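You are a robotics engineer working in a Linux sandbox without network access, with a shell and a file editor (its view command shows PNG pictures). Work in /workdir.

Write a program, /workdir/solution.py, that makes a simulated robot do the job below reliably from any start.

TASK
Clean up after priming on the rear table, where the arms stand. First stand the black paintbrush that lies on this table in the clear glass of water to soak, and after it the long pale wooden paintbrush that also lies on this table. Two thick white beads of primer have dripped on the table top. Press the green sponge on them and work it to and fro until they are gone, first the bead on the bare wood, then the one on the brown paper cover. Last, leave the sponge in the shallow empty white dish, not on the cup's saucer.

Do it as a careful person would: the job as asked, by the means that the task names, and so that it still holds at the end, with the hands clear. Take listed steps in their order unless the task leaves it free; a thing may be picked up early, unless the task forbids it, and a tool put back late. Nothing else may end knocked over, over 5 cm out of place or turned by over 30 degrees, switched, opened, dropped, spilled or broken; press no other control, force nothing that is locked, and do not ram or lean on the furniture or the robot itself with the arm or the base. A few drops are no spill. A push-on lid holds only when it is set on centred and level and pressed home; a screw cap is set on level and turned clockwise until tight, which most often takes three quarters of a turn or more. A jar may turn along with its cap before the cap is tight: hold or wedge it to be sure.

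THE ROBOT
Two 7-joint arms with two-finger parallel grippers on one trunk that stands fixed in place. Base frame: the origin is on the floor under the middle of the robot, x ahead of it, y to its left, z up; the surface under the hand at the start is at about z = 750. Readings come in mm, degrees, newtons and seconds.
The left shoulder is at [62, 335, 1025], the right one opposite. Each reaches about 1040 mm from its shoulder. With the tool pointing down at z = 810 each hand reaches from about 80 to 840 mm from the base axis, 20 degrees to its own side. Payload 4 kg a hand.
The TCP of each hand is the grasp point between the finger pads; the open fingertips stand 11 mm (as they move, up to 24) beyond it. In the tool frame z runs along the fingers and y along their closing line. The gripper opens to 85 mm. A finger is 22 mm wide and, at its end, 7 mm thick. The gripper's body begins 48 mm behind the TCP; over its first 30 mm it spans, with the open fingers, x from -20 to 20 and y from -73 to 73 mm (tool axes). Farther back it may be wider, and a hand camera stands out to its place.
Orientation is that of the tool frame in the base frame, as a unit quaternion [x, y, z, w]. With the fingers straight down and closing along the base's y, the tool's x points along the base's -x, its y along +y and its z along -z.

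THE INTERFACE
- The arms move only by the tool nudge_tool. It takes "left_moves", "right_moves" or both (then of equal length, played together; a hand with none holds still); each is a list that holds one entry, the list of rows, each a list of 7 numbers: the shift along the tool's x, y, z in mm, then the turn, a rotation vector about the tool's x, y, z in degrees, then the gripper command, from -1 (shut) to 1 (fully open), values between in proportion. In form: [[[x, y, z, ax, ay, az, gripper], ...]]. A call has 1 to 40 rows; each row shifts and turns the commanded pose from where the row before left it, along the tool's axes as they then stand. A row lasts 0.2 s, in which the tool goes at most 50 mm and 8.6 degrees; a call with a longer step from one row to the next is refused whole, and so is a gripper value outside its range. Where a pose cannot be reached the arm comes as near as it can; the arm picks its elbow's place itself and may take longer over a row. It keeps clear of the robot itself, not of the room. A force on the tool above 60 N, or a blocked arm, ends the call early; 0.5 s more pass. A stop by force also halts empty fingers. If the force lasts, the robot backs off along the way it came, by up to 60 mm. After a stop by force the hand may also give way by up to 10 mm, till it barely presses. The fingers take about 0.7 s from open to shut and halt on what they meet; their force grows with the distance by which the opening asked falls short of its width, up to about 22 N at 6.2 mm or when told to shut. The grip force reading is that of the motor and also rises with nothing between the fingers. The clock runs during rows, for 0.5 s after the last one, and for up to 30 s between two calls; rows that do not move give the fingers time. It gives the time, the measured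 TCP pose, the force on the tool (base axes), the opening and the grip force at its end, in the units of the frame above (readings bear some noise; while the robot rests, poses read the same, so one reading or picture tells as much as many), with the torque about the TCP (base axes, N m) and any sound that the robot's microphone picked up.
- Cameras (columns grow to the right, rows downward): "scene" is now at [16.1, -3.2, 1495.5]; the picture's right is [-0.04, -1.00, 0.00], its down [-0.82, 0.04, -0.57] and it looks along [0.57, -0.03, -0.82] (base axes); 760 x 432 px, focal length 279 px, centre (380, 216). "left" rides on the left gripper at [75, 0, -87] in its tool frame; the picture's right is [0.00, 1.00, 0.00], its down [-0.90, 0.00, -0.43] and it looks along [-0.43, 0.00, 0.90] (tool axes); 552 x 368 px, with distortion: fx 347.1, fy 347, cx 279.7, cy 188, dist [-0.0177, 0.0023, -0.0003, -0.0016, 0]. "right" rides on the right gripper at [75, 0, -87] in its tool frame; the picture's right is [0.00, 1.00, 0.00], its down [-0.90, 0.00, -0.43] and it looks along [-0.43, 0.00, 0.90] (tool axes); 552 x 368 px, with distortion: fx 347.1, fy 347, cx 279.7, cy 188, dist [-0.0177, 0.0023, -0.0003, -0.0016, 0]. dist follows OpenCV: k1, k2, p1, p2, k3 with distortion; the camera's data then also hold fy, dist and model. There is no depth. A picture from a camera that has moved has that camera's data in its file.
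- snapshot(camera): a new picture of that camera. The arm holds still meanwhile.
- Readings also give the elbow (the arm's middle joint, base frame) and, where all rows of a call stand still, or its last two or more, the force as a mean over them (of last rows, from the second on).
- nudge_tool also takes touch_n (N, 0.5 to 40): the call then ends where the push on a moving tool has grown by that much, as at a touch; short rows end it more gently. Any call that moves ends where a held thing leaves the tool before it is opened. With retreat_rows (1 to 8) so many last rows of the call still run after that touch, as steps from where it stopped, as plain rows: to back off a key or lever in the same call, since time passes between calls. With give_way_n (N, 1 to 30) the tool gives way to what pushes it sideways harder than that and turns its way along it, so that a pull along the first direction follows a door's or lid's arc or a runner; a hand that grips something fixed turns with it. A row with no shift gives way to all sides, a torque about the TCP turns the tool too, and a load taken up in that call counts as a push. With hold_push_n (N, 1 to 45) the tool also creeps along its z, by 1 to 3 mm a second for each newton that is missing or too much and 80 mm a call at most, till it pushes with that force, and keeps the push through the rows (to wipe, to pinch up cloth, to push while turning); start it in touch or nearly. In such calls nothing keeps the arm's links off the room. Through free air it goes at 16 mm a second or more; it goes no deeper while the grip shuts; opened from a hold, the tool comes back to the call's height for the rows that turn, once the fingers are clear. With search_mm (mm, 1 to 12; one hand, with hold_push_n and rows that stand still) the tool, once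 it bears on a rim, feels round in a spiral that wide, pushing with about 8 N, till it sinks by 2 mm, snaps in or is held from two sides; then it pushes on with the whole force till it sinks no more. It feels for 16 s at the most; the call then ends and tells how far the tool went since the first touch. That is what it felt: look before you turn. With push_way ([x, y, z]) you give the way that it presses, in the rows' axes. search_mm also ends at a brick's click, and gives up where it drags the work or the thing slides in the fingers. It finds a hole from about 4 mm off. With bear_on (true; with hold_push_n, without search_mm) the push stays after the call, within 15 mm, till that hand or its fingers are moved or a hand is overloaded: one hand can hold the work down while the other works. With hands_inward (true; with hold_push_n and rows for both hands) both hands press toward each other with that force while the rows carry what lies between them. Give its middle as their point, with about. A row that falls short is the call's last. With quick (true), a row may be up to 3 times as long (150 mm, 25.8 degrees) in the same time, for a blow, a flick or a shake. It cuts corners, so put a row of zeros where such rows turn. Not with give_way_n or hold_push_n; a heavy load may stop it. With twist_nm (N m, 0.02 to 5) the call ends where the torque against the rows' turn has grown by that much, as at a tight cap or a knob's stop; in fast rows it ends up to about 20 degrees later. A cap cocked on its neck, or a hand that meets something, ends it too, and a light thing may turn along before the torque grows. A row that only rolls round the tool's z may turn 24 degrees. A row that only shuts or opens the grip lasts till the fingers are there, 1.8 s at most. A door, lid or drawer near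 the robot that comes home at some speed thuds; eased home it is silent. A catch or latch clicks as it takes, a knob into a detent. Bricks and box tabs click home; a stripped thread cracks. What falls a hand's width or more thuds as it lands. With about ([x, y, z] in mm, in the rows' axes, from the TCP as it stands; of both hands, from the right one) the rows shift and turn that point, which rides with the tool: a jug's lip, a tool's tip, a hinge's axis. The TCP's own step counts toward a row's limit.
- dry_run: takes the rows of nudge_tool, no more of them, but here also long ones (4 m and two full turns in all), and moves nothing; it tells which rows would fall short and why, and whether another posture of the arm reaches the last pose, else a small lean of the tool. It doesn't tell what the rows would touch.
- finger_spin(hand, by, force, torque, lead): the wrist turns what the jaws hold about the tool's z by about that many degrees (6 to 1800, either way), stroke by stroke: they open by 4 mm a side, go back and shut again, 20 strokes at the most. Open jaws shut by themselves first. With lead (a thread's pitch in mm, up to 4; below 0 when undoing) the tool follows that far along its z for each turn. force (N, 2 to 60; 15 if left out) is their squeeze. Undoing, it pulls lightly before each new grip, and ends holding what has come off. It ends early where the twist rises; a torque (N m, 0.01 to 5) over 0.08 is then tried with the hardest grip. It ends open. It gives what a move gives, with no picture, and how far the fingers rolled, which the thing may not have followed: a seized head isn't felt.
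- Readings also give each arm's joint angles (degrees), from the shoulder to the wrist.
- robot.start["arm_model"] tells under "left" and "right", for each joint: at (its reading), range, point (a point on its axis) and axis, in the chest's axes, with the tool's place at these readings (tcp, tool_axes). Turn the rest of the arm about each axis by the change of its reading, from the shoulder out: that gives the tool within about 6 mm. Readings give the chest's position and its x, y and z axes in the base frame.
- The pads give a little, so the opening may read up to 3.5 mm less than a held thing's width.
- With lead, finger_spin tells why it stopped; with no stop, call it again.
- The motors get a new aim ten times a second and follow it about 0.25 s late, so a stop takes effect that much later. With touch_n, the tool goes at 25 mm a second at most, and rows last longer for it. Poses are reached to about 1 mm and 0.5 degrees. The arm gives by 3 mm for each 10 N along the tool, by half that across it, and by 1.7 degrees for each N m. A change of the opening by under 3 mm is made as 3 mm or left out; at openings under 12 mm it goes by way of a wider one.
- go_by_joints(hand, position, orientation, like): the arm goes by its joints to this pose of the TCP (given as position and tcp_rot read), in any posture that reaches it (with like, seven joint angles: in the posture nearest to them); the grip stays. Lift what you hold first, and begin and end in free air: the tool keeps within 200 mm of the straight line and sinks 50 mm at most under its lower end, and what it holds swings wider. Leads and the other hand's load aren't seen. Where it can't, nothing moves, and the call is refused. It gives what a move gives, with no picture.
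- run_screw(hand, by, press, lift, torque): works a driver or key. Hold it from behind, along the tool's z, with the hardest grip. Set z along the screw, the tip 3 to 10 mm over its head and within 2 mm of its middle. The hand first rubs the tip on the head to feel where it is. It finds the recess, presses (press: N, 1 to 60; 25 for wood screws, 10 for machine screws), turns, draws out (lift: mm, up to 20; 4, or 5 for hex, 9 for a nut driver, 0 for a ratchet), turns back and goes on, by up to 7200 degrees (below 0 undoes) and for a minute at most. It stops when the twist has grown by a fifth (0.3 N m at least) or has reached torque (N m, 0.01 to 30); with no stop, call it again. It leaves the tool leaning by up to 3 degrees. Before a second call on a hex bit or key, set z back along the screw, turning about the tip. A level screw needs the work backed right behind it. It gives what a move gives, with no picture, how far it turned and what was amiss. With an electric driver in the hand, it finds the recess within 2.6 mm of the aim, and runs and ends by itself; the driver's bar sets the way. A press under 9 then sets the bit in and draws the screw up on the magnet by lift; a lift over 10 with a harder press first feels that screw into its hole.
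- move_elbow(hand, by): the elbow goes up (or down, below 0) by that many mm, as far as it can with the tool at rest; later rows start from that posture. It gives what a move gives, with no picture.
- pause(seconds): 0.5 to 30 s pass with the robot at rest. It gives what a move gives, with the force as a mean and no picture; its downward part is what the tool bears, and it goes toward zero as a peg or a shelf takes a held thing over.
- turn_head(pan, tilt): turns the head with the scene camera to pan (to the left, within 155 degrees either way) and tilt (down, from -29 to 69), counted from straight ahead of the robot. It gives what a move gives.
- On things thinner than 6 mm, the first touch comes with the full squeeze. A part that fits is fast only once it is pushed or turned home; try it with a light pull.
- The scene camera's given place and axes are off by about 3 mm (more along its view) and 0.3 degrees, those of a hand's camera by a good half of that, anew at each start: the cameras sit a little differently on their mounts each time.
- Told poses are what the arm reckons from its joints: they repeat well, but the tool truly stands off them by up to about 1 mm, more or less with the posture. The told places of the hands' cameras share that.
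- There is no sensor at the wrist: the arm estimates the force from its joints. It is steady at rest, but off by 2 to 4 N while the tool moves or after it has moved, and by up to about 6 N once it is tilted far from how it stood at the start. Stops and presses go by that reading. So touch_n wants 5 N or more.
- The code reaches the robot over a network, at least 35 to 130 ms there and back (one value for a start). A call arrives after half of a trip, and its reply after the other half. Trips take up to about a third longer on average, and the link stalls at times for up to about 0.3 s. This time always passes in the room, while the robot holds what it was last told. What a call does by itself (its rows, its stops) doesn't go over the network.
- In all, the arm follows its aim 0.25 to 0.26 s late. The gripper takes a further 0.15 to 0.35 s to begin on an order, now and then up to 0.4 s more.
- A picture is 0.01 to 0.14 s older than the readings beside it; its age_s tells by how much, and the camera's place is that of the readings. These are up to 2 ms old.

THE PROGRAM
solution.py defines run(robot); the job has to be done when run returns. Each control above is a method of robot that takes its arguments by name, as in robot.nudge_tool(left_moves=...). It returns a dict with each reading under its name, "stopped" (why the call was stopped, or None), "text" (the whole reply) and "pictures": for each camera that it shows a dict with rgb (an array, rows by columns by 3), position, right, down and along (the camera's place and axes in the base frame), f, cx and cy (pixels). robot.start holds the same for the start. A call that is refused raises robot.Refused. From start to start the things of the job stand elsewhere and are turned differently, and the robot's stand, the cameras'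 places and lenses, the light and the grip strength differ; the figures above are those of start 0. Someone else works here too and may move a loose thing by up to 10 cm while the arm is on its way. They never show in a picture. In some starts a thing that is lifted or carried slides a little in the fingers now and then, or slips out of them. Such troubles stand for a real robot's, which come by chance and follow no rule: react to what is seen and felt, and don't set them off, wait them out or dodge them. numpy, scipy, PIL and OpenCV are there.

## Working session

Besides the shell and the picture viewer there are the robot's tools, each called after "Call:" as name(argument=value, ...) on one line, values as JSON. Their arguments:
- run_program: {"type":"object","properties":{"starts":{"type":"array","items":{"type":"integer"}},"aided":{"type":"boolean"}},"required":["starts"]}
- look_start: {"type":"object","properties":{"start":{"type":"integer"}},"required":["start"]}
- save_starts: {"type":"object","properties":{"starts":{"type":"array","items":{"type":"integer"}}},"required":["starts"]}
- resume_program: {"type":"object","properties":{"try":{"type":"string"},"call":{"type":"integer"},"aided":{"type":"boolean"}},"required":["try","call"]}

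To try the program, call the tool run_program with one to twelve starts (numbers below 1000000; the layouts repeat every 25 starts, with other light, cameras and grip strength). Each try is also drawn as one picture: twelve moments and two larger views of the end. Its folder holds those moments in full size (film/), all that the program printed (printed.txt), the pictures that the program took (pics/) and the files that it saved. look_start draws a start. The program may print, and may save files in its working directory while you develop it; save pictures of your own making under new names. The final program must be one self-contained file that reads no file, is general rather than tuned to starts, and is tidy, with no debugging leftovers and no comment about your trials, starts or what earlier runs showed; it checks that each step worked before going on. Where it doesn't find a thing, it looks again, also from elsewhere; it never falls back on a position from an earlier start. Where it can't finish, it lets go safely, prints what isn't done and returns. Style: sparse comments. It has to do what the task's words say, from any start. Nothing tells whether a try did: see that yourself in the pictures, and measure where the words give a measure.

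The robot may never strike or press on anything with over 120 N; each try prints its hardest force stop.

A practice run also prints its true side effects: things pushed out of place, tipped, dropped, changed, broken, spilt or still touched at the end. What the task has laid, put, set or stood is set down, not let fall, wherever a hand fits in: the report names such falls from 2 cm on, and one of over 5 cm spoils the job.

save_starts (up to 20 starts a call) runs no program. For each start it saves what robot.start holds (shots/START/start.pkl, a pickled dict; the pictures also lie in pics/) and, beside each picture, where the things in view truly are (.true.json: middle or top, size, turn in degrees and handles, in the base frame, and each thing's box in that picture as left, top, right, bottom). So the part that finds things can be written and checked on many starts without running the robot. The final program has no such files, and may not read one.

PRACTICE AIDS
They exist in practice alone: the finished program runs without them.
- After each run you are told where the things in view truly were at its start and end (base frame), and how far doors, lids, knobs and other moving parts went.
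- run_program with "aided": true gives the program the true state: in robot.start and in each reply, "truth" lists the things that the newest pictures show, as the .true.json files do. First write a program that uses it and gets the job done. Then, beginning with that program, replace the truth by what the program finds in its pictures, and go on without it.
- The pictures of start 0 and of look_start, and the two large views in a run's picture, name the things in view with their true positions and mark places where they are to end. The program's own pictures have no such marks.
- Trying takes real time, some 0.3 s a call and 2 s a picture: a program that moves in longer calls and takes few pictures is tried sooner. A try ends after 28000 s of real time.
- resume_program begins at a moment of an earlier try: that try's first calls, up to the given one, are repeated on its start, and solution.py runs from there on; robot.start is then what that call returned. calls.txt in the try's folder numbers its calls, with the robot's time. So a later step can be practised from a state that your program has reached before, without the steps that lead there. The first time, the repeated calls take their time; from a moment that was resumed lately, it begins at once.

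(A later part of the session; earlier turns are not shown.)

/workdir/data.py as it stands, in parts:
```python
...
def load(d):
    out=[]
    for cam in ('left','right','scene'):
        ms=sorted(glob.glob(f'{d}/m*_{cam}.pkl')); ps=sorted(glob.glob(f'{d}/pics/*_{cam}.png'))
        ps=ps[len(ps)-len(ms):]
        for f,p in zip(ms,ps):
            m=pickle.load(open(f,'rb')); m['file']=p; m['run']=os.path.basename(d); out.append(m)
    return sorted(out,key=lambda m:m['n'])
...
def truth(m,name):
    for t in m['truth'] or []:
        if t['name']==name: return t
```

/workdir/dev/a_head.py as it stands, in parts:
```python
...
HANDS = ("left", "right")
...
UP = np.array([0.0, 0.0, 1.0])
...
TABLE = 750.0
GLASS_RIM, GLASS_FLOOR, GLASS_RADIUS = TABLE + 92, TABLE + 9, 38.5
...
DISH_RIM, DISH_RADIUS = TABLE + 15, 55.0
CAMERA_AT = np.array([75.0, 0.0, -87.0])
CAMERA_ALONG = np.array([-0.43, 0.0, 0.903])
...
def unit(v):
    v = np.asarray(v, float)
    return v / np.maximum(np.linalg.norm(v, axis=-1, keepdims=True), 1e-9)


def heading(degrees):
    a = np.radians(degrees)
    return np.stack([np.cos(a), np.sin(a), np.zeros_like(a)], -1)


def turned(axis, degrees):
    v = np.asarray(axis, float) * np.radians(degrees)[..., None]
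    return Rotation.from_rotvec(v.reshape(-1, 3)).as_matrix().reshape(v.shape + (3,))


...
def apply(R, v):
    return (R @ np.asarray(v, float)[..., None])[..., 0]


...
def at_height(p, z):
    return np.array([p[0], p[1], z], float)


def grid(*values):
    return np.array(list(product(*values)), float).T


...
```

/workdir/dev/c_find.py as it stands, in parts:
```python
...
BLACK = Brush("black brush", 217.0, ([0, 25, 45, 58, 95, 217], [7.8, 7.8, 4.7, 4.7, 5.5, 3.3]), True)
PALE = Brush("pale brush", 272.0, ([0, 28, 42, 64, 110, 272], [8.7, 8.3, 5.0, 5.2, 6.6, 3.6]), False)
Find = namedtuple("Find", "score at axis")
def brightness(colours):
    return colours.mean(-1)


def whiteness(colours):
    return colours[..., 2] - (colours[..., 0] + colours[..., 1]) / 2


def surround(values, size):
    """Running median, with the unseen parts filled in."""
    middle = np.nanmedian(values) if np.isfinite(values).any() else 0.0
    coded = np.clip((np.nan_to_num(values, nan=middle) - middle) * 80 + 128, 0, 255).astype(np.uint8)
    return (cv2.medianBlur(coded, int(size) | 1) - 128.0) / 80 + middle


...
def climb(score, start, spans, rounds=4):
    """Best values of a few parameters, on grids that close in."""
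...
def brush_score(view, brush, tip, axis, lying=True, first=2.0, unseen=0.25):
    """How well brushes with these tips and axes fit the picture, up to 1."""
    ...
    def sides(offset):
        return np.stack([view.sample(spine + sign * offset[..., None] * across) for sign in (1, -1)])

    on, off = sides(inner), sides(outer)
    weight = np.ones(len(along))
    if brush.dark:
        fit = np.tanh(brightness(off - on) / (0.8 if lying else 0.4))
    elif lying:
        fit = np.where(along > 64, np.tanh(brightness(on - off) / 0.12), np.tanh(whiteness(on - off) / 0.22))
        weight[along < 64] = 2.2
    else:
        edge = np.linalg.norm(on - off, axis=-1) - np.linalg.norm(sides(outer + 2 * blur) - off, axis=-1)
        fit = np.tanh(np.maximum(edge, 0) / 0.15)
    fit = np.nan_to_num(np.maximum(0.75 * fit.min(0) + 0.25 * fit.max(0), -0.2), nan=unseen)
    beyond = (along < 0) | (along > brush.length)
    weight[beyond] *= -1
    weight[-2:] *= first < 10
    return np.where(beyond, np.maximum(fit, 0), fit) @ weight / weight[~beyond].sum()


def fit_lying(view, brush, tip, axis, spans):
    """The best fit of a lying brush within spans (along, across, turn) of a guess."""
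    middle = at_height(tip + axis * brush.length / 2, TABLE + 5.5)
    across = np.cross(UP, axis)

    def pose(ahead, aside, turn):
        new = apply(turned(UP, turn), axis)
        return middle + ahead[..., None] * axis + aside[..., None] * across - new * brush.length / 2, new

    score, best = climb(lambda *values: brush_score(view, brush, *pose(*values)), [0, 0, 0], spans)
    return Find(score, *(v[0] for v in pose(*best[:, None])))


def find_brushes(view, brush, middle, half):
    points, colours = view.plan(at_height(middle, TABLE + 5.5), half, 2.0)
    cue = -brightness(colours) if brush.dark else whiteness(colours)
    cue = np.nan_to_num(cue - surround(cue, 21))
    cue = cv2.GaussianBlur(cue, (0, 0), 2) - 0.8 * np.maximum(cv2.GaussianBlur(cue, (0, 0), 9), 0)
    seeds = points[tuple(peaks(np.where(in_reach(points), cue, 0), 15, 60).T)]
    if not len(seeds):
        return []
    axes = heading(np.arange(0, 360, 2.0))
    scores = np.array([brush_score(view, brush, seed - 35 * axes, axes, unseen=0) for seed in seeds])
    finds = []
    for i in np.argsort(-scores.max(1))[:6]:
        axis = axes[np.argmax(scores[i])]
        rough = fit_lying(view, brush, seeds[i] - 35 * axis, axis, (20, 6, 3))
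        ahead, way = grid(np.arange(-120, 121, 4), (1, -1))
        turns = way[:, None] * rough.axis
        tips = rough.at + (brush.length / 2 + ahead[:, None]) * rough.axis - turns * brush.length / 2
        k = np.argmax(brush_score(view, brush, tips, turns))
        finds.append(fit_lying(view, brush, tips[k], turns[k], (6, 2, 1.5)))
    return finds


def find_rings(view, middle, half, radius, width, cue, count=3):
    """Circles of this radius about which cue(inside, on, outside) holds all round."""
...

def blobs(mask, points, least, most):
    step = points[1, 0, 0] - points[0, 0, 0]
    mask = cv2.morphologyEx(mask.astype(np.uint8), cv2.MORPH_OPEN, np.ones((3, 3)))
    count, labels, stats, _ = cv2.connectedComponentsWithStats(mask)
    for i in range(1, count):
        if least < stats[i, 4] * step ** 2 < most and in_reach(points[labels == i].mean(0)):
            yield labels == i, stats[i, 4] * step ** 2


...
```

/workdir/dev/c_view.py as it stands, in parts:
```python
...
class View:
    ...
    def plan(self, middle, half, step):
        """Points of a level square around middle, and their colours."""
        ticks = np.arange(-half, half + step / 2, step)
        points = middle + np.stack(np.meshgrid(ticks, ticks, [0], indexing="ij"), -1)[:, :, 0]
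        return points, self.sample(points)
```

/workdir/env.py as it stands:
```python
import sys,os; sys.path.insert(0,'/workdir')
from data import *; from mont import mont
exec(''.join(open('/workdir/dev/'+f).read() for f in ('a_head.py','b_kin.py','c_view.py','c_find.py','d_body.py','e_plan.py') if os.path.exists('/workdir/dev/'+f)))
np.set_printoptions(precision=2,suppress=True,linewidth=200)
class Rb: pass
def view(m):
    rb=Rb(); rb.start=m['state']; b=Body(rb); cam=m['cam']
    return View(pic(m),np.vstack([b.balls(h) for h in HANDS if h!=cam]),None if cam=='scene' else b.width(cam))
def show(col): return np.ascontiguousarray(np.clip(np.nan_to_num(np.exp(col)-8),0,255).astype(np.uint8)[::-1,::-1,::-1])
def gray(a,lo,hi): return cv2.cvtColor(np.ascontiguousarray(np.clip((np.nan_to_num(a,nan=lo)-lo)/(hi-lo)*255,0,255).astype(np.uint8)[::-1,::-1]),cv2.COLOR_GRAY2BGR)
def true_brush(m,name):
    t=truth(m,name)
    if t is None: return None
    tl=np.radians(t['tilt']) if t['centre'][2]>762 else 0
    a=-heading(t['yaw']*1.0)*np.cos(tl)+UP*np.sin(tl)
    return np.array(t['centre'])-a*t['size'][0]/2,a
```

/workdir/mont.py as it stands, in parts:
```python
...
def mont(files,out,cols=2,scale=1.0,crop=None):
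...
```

```bash
cd /workdir; python3 - <<'E'
s=open('dev/c_find.py').read()
s=s.replace("""        fit = np.where(along > 64, np.tanh(brightness(on - off) / 0.12), np.tanh(whiteness(on - off) / 0.22))
""","""        white = whiteness(on - off)
        wooden = np.tanh(brightness(on - off) / 0.12) - np.clip((white - 0.15) / 0.2, 0, 1)
        fit = np.where(along > 64, wooden, np.tanh(white / 0.22))
""")
open('dev/c_find.py','w').write(s)
E
python3 evalp.py pale shots,003,004,005 2>&1 | cut -c1-170; python3 evalp.py black,pale,glass,dish,sponge 003,004,005 v 2>&1 | grep -E "(black.*close black|pale.*close pale|glass.*top|dish.* dish|sponge.* sponge)" | cut -c1-150;  python3 evalp.py bead shots,003,004,005 | grep -v '\[\]' | awk '{printf "%s; ", $0} END {print ""}' | sed 's/\.0//g; s/np.float64//g; s/, /,/g' | cut -c1-5200
```

```text
pale shot0 0 start scene vis (0.7, array([ 4.6, -1.6, -0.8])) | false (0.71, array([ 817., -873.]))
pale shot5 0 start scene vis (0.65, array([-7.7, -1.3, -0.1])) | false (0.64, array([ 889., -760.]))
pale shot7 0 start scene vis (0.74, array([-1.9,  1.3, -0.1])) | false (0.69, array([ 872., -821.]))
pale shot8 0 start scene vis (0.77, array([2.3, 2.9, 0.5])) | false (0.7, array([ 932., -810.]))
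pale shot10 0 start scene vis (0.79, array([ 3.7, -2.6, -0.2])) | false (0.73, array([ 888., -836.]))
pale shot12 0 start scene vis (0.62, array([-0.4,  3.2, -0.3])) | false (0.69, array([ 885., -877.]))
pale 003_start0 6 survey scene vis (0.67, array([ 3.2, -1.6, -0.8])) | false (0.67, array([ 818., -868.]))
pale 004_start5 6 survey scene vis (0.63, array([-8.9, -1. , -0.4])) | false (0.65, array([ 890., -757.]))
pale 005_start11 6 survey scene vis (0.56, array([-3.8, -0.1, -0.1])) | false (0.73, array([ 825., -878.]))
pale 005_start8 6 survey scene vis (0.75, array([2.1, 4.6, 0.2])) | false (0.69, array([ 931., -807.]))
== pale scene found 20 of 20 scores [0.56 0.6  0.7 ] false [0.64 0.71 0.73] err med [3.4 1.5 0.3] max [14.1 11.5  1.4]
== pale hand found 30 of 30 scores [0.5  0.55 0.84] false [0.31 0.48 0.61] err med [2.1 1.4 0.2] max [8.4 4.6 1.2]
   time/view 0.68
black 003_start0 25 close black left vis (0.87, array([-0.4, -2.1,  0. ])) | false (0.24, array([ 859., -340.]))
black 005_start11 25 close black left vis (0.84, array([-2.1,  0.7,  0.3])) | false None
black 005_start4 25 close black left vis (0.83, array([ 0.2, -0.6,  0.4])) | false (0.24, array([550., 430.]))
black 005_start8 25 close black left vis (0.81, array([ 0.1, -1.1, -0.3])) | false (0.16, array([745., 271.]))
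pale 003_start0 62 close pale right vis (0.9, array([-1. ,  1. , -0.4])) | false None
pale 005_start11 62 close pale right vis (0.94, array([ 3. , -1.3,  0.1])) | false (0.51, array([ 469., -287.]))
glass 003_start0 57 top black left vis (0.78, array([-2.7, -0.5])) | false (0.22, array([168., 334.]))
glass 003_start0 94 top pale left vis (0.74, array([-2.4, -0.6])) | false (0.21, array([169., 335.]))
glass 005_start11 57 top black left vis (0.69, array([0.5, 1.9])) | false (0.17, array([351., 221.]))
glass 005_start11 94 top pale left vis (0.65, array([0.6, 2. ])) | false (0.13, array([349., 220.]))
dish 004_start5 34 dish right vis (0.77, array([ 0.8, -1. ])) | false (0.31, array([ 634., -412.]))
dish 005_start11 109 dish right vis (0.76, array([3.5, 0.4])) | false (0.26, array([ 584., -523.]))
sponge 004_start5 37 sponge right vis (0.61, array([-0. ,  0.3])) | false None
sponge 005_start11 112 sponge right vis (0.63, array([1.5, 1.3])) | false None
shot0 0 scene [((0.97),[257,181]),((0.94),[624,-180]),((0.32),[635,-503])]; shot0 0 right [((0.95),[627,-180]),((0.29),[894,-416]),((0.26),[325,-258])]; shot1 0 scene [((0.98),[356,136]),((0.96),[725,-219]),((0.22),[232,138])]; shot1 0 right [((0.94),[736,-225])]; shot2 0 scene [((0.94),[371,287]),((0.89),[746,-76]),((0.28),[763,-398])]; shot2 0 right [((0.96),[731,-77])]; shot2 0 left [((0.98),[362,283])]; shot3 0 scene [((0.95),[261,129]),((0.9),[631,-234]),((0.48),[646,-562])]; shot3 0 right [((0.95),[626,-230])]; shot3 0 left [((0.93),[630,-231]),((0.35),[687,177])]; shot4 0 scene [((0.95),[412,180]),((0.4),[779,-163]),((0.37),[901,285]),((0.29),[804,-505]),((0.15),[829,222])]; shot4 0 right [((0.94),[779,-179]),((0.32),[464,-492])]; shot4 0 left [((0.71),[412,185])]; shot5 0 scene [((0.93),[310,283]),((0.85),[684,-77]),((0.29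),[966,335]),((0.21),[888,-716])]; shot5 0 right [((0.95),[679,-81]),((0.22),[953,-307])]; shot5 0 left [((0.29),[321,279])]; shot6 0 scene [((0.96),[310,130]),((0.89),[680,-229]),((0.8),[969,-481]),((0.48),[699,-555])]; shot6 0 right [((0.29),[374,-441])]; shot6 0 left [((0.98),[309,129])]; shot7 0 scene [((0.93),[310,232]),((0.92),[678,-129]),((0.34),[801,338]),((0.27),[867,-738]),((0.26),[695,-453]),((0.16),[728,276])]; shot7 0 right [((0.92),[681,-129]),((0.31),[335,-443])]; shot7 0 left [((0.71),[681,-134]),((0.43),[319,225]),((0.17),[802,333])]; shot8 0 scene [((0.95),[355,233]),((0.91),[728,-126]),((0.45),[765,277]),((0.3),[747,-448])]; shot8 0 right [((0.97),[731,-128]),((0.17),[955,-306])]; shot8 0 left [((0.81),[359,229])]; shot9 0 scene [((0.95),[360,82]),((0.89),[731,-277]),((0.64),[644,44]),((0.51),[748,-605])]; shot9 0 right [((0.68),[733,-288])]; shot9 0 left [((0.55),[726,-289]),((0.31),[369,80])]; shot10 0 scene [((0.89),[685,-133]),((0.87),[312,227]),((0.39),[879,-742]),((0.36),[697,-453])]; shot10 0 right [((0.95),[680,-130])]; shot10 0 left [((0.56),[679,-137])]; shot11 0 scene [((0.96),[261,181]),((0.95),[630,-182]),((0.64),[918,-436]),((0.52),[764,270]),((0.39),[644,-509])]; shot11 0 right [((0.95),[630,-181])]; shot11 0 left [((0.91),[631,-182]),((0.35),[685,220])]; shot12 0 scene [((0.94),[685,-179]),((0.92),[313,183]),((0.44),[699,-500])]; shot12 0 right [((0.96),[681,-176])]; shot12 0 left [((0.5),[675,-184])]; shot13 0 scene [((0.96),[366,179]),((0.93),[737,-182]),((0.32),[756,-510])]; shot13 0 right [((0.94),[734,-180])]; shot14 0 scene [((0.97),[309,128]),((0.94),[682,-230]),((0.51),[972,-480]),((0.35),[701,-564]),((0.21),[212,136])]; shot14 0 right [((0.97),[676,-228])]; shot14 0 left [((0.94),[680,-226])]; 003_start0 6 scene [((0.97),[258,181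]),((0.94),[625,-180]),((0.66),[909,-433]),((0.49),[637,-505])]; 003_start0 9 left [((0.97),[259,179]),((0.33),[636,-177])]; 003_start0 17 right [((0.96),[631,-181])]; 003_start0 20 right [((0.95),[629,-181]),((0.16),[289,-286]),((0.15),[980,246])]; 003_start0 25 left [((0.96),[628,-180])]; 004_start5 6 scene [((0.93),[310,283]),((0.86),[684,-76]),((0.34),[945,380]),((0.26),[871,-253]),((0.2),[694,-398]),((0.18),[890,-719])]; 004_start5 9 left [((0.97),[312,280]),((0.94),[679,-80])]; 004_start5 12 left [((0.95),[681,-79])]; 004_start5 16 right [((0.68),[681,-81]),((0.17),[379,38])]; 004_start5 19 right [((0.95),[681,-81])]; 004_start5 24 right [((0.96),[681,-80]),((0.18),[850,211])]; 004_start5 29 left [((0.97),[311,280])]; 004_start5 37 right [((0.97),[682,-80])]; 005_start11 6 scene [((0.96),[260,181]),((0.94),[628,-181]),((0.69),[916,-436]),((0.37),[641,-506]),((0.28),[760,281])]; 005_start11 9 left [((0.95),[260,181]),((0.25),[638,-178])]; 005_start11 17 right [((0.96),[635,-176])]; 005_start11 20 right [((0.95),[633,-176])]; 005_start11 57 left [((0.83),[257,184])]; 005_start11 62 right [((0.97),[634,-177])]; 005_start11 94 left [((0.87),[256,185])]; 005_start11 99 right [((0.96),[633,-178])]; 005_start11 104 left [((0.92),[261,181])]; 005_start4 6 scene [((0.95),[412,180]),((0.9),[783,-179]),((0.41),[901,285]),((0.28),[806,-508]),((0.17),[830,224])]; 005_start4 9 left [((0.96),[411,181]),((0.63),[274,131])]; 005_start4 17 right [((0.53),[278,-212])]; 005_start4 20 right [((0.94),[780,-180])]; 005_start8 6 scene [((0.95),[356,234]),((0.92),[728,-125])]; 005_start8 9 left [((0.97),[361,231]),((0.42),[225,239])]; 005_start8 12 left [((0.93),[732,-129]),((0.57),[361,240])]; 005_start8 17 right [((0.19),[227,-324])]; 005_start8 20 right [((0.96),[730,-129]),((0.22),[953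,198])]; 005_start8 25 left [((0.68),[729,-126]),((0.19),[903,162])];    time/view 0.17; 
```

```bash
cd /workdir/dev; python3 - <<'E'
s=open('c_find.py').read()
s=s.replace("""        white = whiteness(on - off)
        wooden = np.tanh(brightness(on - off) / 0.12) - np.clip((white - 0.15) / 0.2, 0, 1)
        fit = np.where(along > 64, wooden, np.tanh(white / 0.22))
""","""        too_white = np.clip((whiteness(on - sides(outer + 9)).max(0) - 0.14) / 0.12, 0, 1)
        handle = np.tanh(brightness(on - off) / 0.12) - too_white
        fit = np.where(along > 64, handle, np.tanh(whiteness(on - off) / 0.22))
""")
s=s.replace("""        fit = np.tanh(np.maximum(edge, 0) / 0.15)
""","""        fit = np.tanh(np.maximum(edge, 0) / 0.15) * (brightness(on - off).max(0) > -0.9)
""")
s=s.replace("def fit_lying(view, brush, tip, axis, spans):","def fit_lying(view, brush, tip, axis, spans, unseen=0.25):")
s=s.replace("brush_score(view, brush, *pose(*values)), [0, 0, 0], spans)","brush_score(view, brush, *pose(*values), unseen=unseen), [0, 0, 0], spans)")
s=s.replace('''def find_brushes(view''','''def fit_held(view, brush, tip, axis, pinch, hinge):
    """A brush in the fingers: it may have slid along itself or across the pads, or turned about their closing line."""
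    def pose(slide, shift, turn):
        R = turned(hinge, turn)
        moved = tip - pinch + slide[:, None] * axis + shift[:, None] * np.cross(hinge, axis)
        return pinch + apply(R, moved), apply(R, axis)

    def score(*values):
        return brush_score(view, brush, *pose(*values), lying=False, first=20 if brush.dark else 66)

    kept, best = climb(score, [0, 0, 0], (4, 3, 1.5), 3)
    trials = grid(np.arange(-36, 37, 6), np.arange(-8, 9, 2), np.arange(-36, 37, 1.0))
    moved, other = climb(score, trials[:, np.argmax(score(*trials))], (5, 2, 1), 3)
    if moved > max(kept + 0.05, 0.4):
        kept, best = moved, other
    return Find(kept, *(v[0] for v in pose(*best[:, None])))


def fit_standing(view, brush, glass):
    """A brush that leans on the rim of the glass with its tip on the bottom."""
    def pose(azimuth, aside, foot):
        out, across = heading(azimuth), heading(azimuth + 90)
        tip = at_height(glass, GLASS_FLOOR + 1) - foot[:, None] * out + aside[:, None] * across
        lip = np.sqrt(31 ** 2 - np.minimum(np.abs(aside), 30) ** 2)
        return tip, unit((foot + lip)[:, None] * out + (GLASS_RIM - GLASS_FLOOR) * UP)

    def score(*values):
        return brush_score(view, brush, *pose(*values), lying=False, first=90)

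    trials = grid(np.arange(0, 360, 3), np.arange(-18, 19, 3), (12, 20, 28))
    best, values = climb(score, trials[:, np.argmax(score(*trials))], (3, 3, 4), 3)
    return Find(best, *(v[0] for v in pose(*values[:, None])))


def find_brushes(view''')
s=s.replace('''def blobs(''','''def find_rolls(view, middle, half):
    def white_top(core, paper, outside):
        return np.tanh(np.minimum(brightness(paper - core) / 0.6, (paper - outside)[..., 2] / 0.2))
    return find_rings(view, at_height(middle, ROLL_TOP), half, 36.0, 25.0, white_top)


def blobs(''')
s+='''
def white_marks(view, middle):
    """Points of the table round middle, and which of them are whiter than the surface about them."""
    points, colours = view.plan(at_height(middle, TABLE), 110, 0.8)
    colours = cv2.GaussianBlur(colours, (0, 0), 1.0)
    white, blue = whiteness(colours), colours[..., 2]
    marks = (white - surround(white, 161) > 0.08) & (blue - surround(blue, 161) > -0.25)
    marks &= (white - surround(white, 41) > 0.07) & (blue - surround(blue, 41) > 0.1) | (white - surround(white, 161) > 0.2)
    return points, marks, np.isfinite(white)


def clutter(view, points):
    """Roughly, how much lies on the table at each point: 0 where it is bare, up to 1."""
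    places, colours = view.plan(np.array([600, -100, TABLE]), 750, 3.0)
    busy = np.zeros(colours.shape[:2], np.float32)
    for cue, scale in ((whiteness(colours), 0.12), (brightness(colours), 0.3)):
        busy = np.maximum(busy, np.nan_to_num(np.abs(cue - surround(cue, 15)) / scale - 0.4, nan=0.3))
    busy = np.minimum(3 * cv2.GaussianBlur(np.minimum(busy, 1), (0, 0), 3), 1)
    index = np.clip(np.round((points - places[0, 0])[..., :2] / 3).astype(int), 0, len(busy) - 1)
    return busy[index[..., 0], index[..., 1]]

'''
open('c_find.py','w').write(s)
s=open('a_head.py').read()
s=s.replace("CAMERA_AT =","ROLL_TOP, ROLL_RADIUS = TABLE + 225, 55.0\nCAMERA_AT =",1)
open('a_head.py','w').write(s)
E
cd /workdir; python3 evalp.py pale shots,003,004,005 2>&1 | cut -c1-170; python3 - <<'E'
from env import *
ims=[]
for d in sorted(glob.glob('runs/00[345]*')):
    for m in load(d):
        v=None; w=m['tag'].split()
        if m['tag']=='survey' and m['cam']=='scene':
            v=view(m); print(m['run'],'roll',[(round(float(f.score),2),f.at.round()) for f in find_rolls(v,np.array([600,-100,750.]),680)])
            pts,col=v.plan(np.array([600,-100,750.]),600,3.0); im=show(col); c=gray(clutter(v,pts),0,1); ims+=[im,c]
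        if w[0] in('top','stand') and m['cam']!='scene':
            v=view(m); g=np.array(truth(m,'brush water glass')['centre'])
            for br,nm in ((BLACK,'flat paintbrush'),(PALE,'bristle paintbrush')):
                f=fit_standing(v,br,g); t=truth(m,nm)
                print(m['run'],m['tag'],br.name,round(f.score,2),(f.at+f.axis*br.length/2).round(),t and t['centre'])
        if w[0] in('over','in') and w[1] in('black','pale'):
            v=view(m); br,nm=(BLACK,'flat paintbrush') if w[1]=='black' else (PALE,'bristle paintbrush'); t=truth(m,nm)
            if t is None: continue
            h=min(HANDS,key=lambda h:np.linalg.norm(np.array(m['state'][h+'_position'])-t['centre']))
            p=np.array(m['state'][h+'_position']);R=Rotation.from_quat(m['state'][h+'_tcp_rot']).as_matrix()
            a=R[:,0]*np.sign(R[2,0]); tip=np.array(t['centre'])-a*br.length/2; pinch=p+18*R[:,2]
            out=[]
            for sl,tu in ((0,0),(15,0),(0,12),(-12,-8)):
                T=turned(R[:,1],np.array(float(tu))); f=fit_held(v,br,pinch+T@(tip-pinch+sl*a),T@a,pinch,R[:,1]); out.append((round(float(f.score),2),round(float(np.linalg.norm(f.at-tip)),1)))
            print(m['run'],m['tag'],m['cam'],out,'view.y',abs(unit(pinch-v.eye)@R[:,1]).round(2))
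mont(ims[:6],'view/a.png',6,0.8)
E
```

```text
pale shot5 0 start right vis (0.38, array([-1.1,  1.7, -0.5])) | false (0.36, array([ 535., -314.]))
pale 004_start5 6 survey scene vis (0.45, array([-9.1, -1.2, -0.5])) | false (0.35, array([174., 302.]))
pale 004_start5 34 dish right vis (0.48, array([-3.2, -2.4,  0.6])) | false (0.44, array([ 614., -310.]))
== pale scene found 20 of 20 scores [0.45 0.51 0.63] false [0.37 0.45 0.46] err med [4.2 1.2 0.3] max [14.  11.2  1.2]
== pale hand found 30 of 30 scores [0.38 0.53 0.79] false [0.31 0.46 0.63] err med [2.1 1.4 0.4] max [22.4  4.2  0.8]
   time/view 0.88
003_start0 roll [(0.99, array([ 810., -310.,  975.])), (0.63, array([ 724., -625.,  975.])), (0.47, array([723., 171., 975.]))]
003_start0 over black right [(0.75, 0.6), (0.75, 0.7), (0.75, 0.6), (0.75, 0.6)] view.y 0.77
003_start0 over black scene [(0.65, 38.9), (0.62, 26.4), (0.65, 38.9), (0.66, 46.0)] view.y 0.71
003_start0 in black right [(0.64, 0.5), (0.62, 16.3), (0.64, 2.3), (0.64, 2.3)] view.y 0.61
003_start0 stand black black brush 0.95 [534. 254. 846.] [539.0, 251.0, 849.0]
003_start0 stand black pale brush 0.9 [527. 237. 876.] [598.0, -395.0, 756.0]
003_start0 top black black brush 0.97 [537. 249. 853.] [539.0, 251.0, 849.0]
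003_start0 top black pale brush 0.74 [538. 236. 881.] None
003_start0 over pale left [(0.71, 23.1), (0.71, 23.1), (0.71, 23.1), (0.71, 23.1)] view.y 0.66
003_start0 over pale scene [(0.61, 39.2), (0.58, 21.5), (0.61, 39.2), (0.64, 51.1)] view.y 0.82
003_start0 in pale left [(0.68, 4.0), (0.68, 9.2), (0.68, 4.4), (0.68, 4.4)] view.y 0.5
003_start0 stand pale black brush 0.99 [536. 250. 851.] [538.0, 251.0, 850.0]
003_start0 stand pale pale brush 0.79 [550. 335. 871.] [550.0, 336.0, 875.0]
003_start0 top pale black brush 0.97 [536. 250. 852.] [538.0, 251.0, 850.0]
003_start0 top pale pale brush 0.82 [549. 336. 881.] [550.0, 336.0, 875.0]
004_start5 roll [(0.98, array([ 875., -208.,  975.])), (0.56, array([ 780., -555.,  975.])), (0.48, array([ 499., -318.,  975.]))]
005_start11 roll [(0.99, array([ 817., -312.,  975.])), (0.64, array([ 731., -629.,  975.])), (0.48, array([730., 171., 975.]))]
005_start11 over black right [(0.23, 4.9), (0.27, 18.0), (0.15, 28.7), (0.13, 25.8)] view.y 0.83
005_start11 over black scene [(0.46, 37.9), (0.44, 23.8), (0.46, 37.9), (0.46, 37.9)] view.y 0.21
005_start11 in black right [(0.38, 5.1), (0.44, 26.7), (0.43, 31.9), (0.43, 31.9)] view.y 0.64
005_start11 stand black black brush 0.8 [365. 261. 849.] [337.0, 264.0, 849.0]
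005_start11 stand black pale brush 0.85 [361. 244. 871.] [467.0, -287.0, 756.0]
005_start11 top black black brush 0.99 [336. 262. 855.] [337.0, 264.0, 849.0]
005_start11 top black pale brush 0.74 [329. 250. 876.] [467.0, -287.0, 756.0]
005_start11 over pale left [(0.69, 3.6), (0.71, 9.1), (0.7, 9.4), (0.7, 9.4)] view.y 0.64
005_start11 over pale scene [(0.74, 3.7), (0.7, 13.6), (0.74, 3.4), (0.74, 3.4)] view.y 0.81
005_start11 in pale left [(0.67, 1.8), (0.66, 12.5), (0.67, 6.0), (0.67, 6.0)] view.y 0.53
005_start11 stand pale black brush 0.99 [336. 264. 851.] [336.0, 265.0, 849.0]
005_start11 stand pale pale brush 0.87 [383. 335. 876.] [386.0, 335.0, 875.0]
005_start11 top pale black brush 0.99 [334. 262. 856.] [336.0, 265.0, 849.0]
005_start11 top pale pale brush 0.75 [327. 251. 880.] [386.0, 335.0, 875.0]
005_start4 roll [(0.98, array([ 970., -310.,  975.])), (0.6, array([ 846., -623.,  975.])), (0.52, array([157., 140., 975.]))]
005_start4 over black right [(0.7, 23.6), (0.7, 23.5), (0.7, 23.6), (0.68, 22.2)] view.y 0.22
005_start4 over black scene [(0.64, 23.2), (0.64, 23.1), (0.64, 23.2), (0.64, 23.2)] view.y 0.6
005_start4 in black right [(0.5, 11.2), (0.51, 12.4), (0.5, 14.1), (0.47, 18.4)] view.y 0.21
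005_start8 roll [(0.99, array([ 917., -254.,  975.])), (0.68, array([ 808., -586.,  975.])), (0.5, array([ 529., -352.,  975.]))]
```

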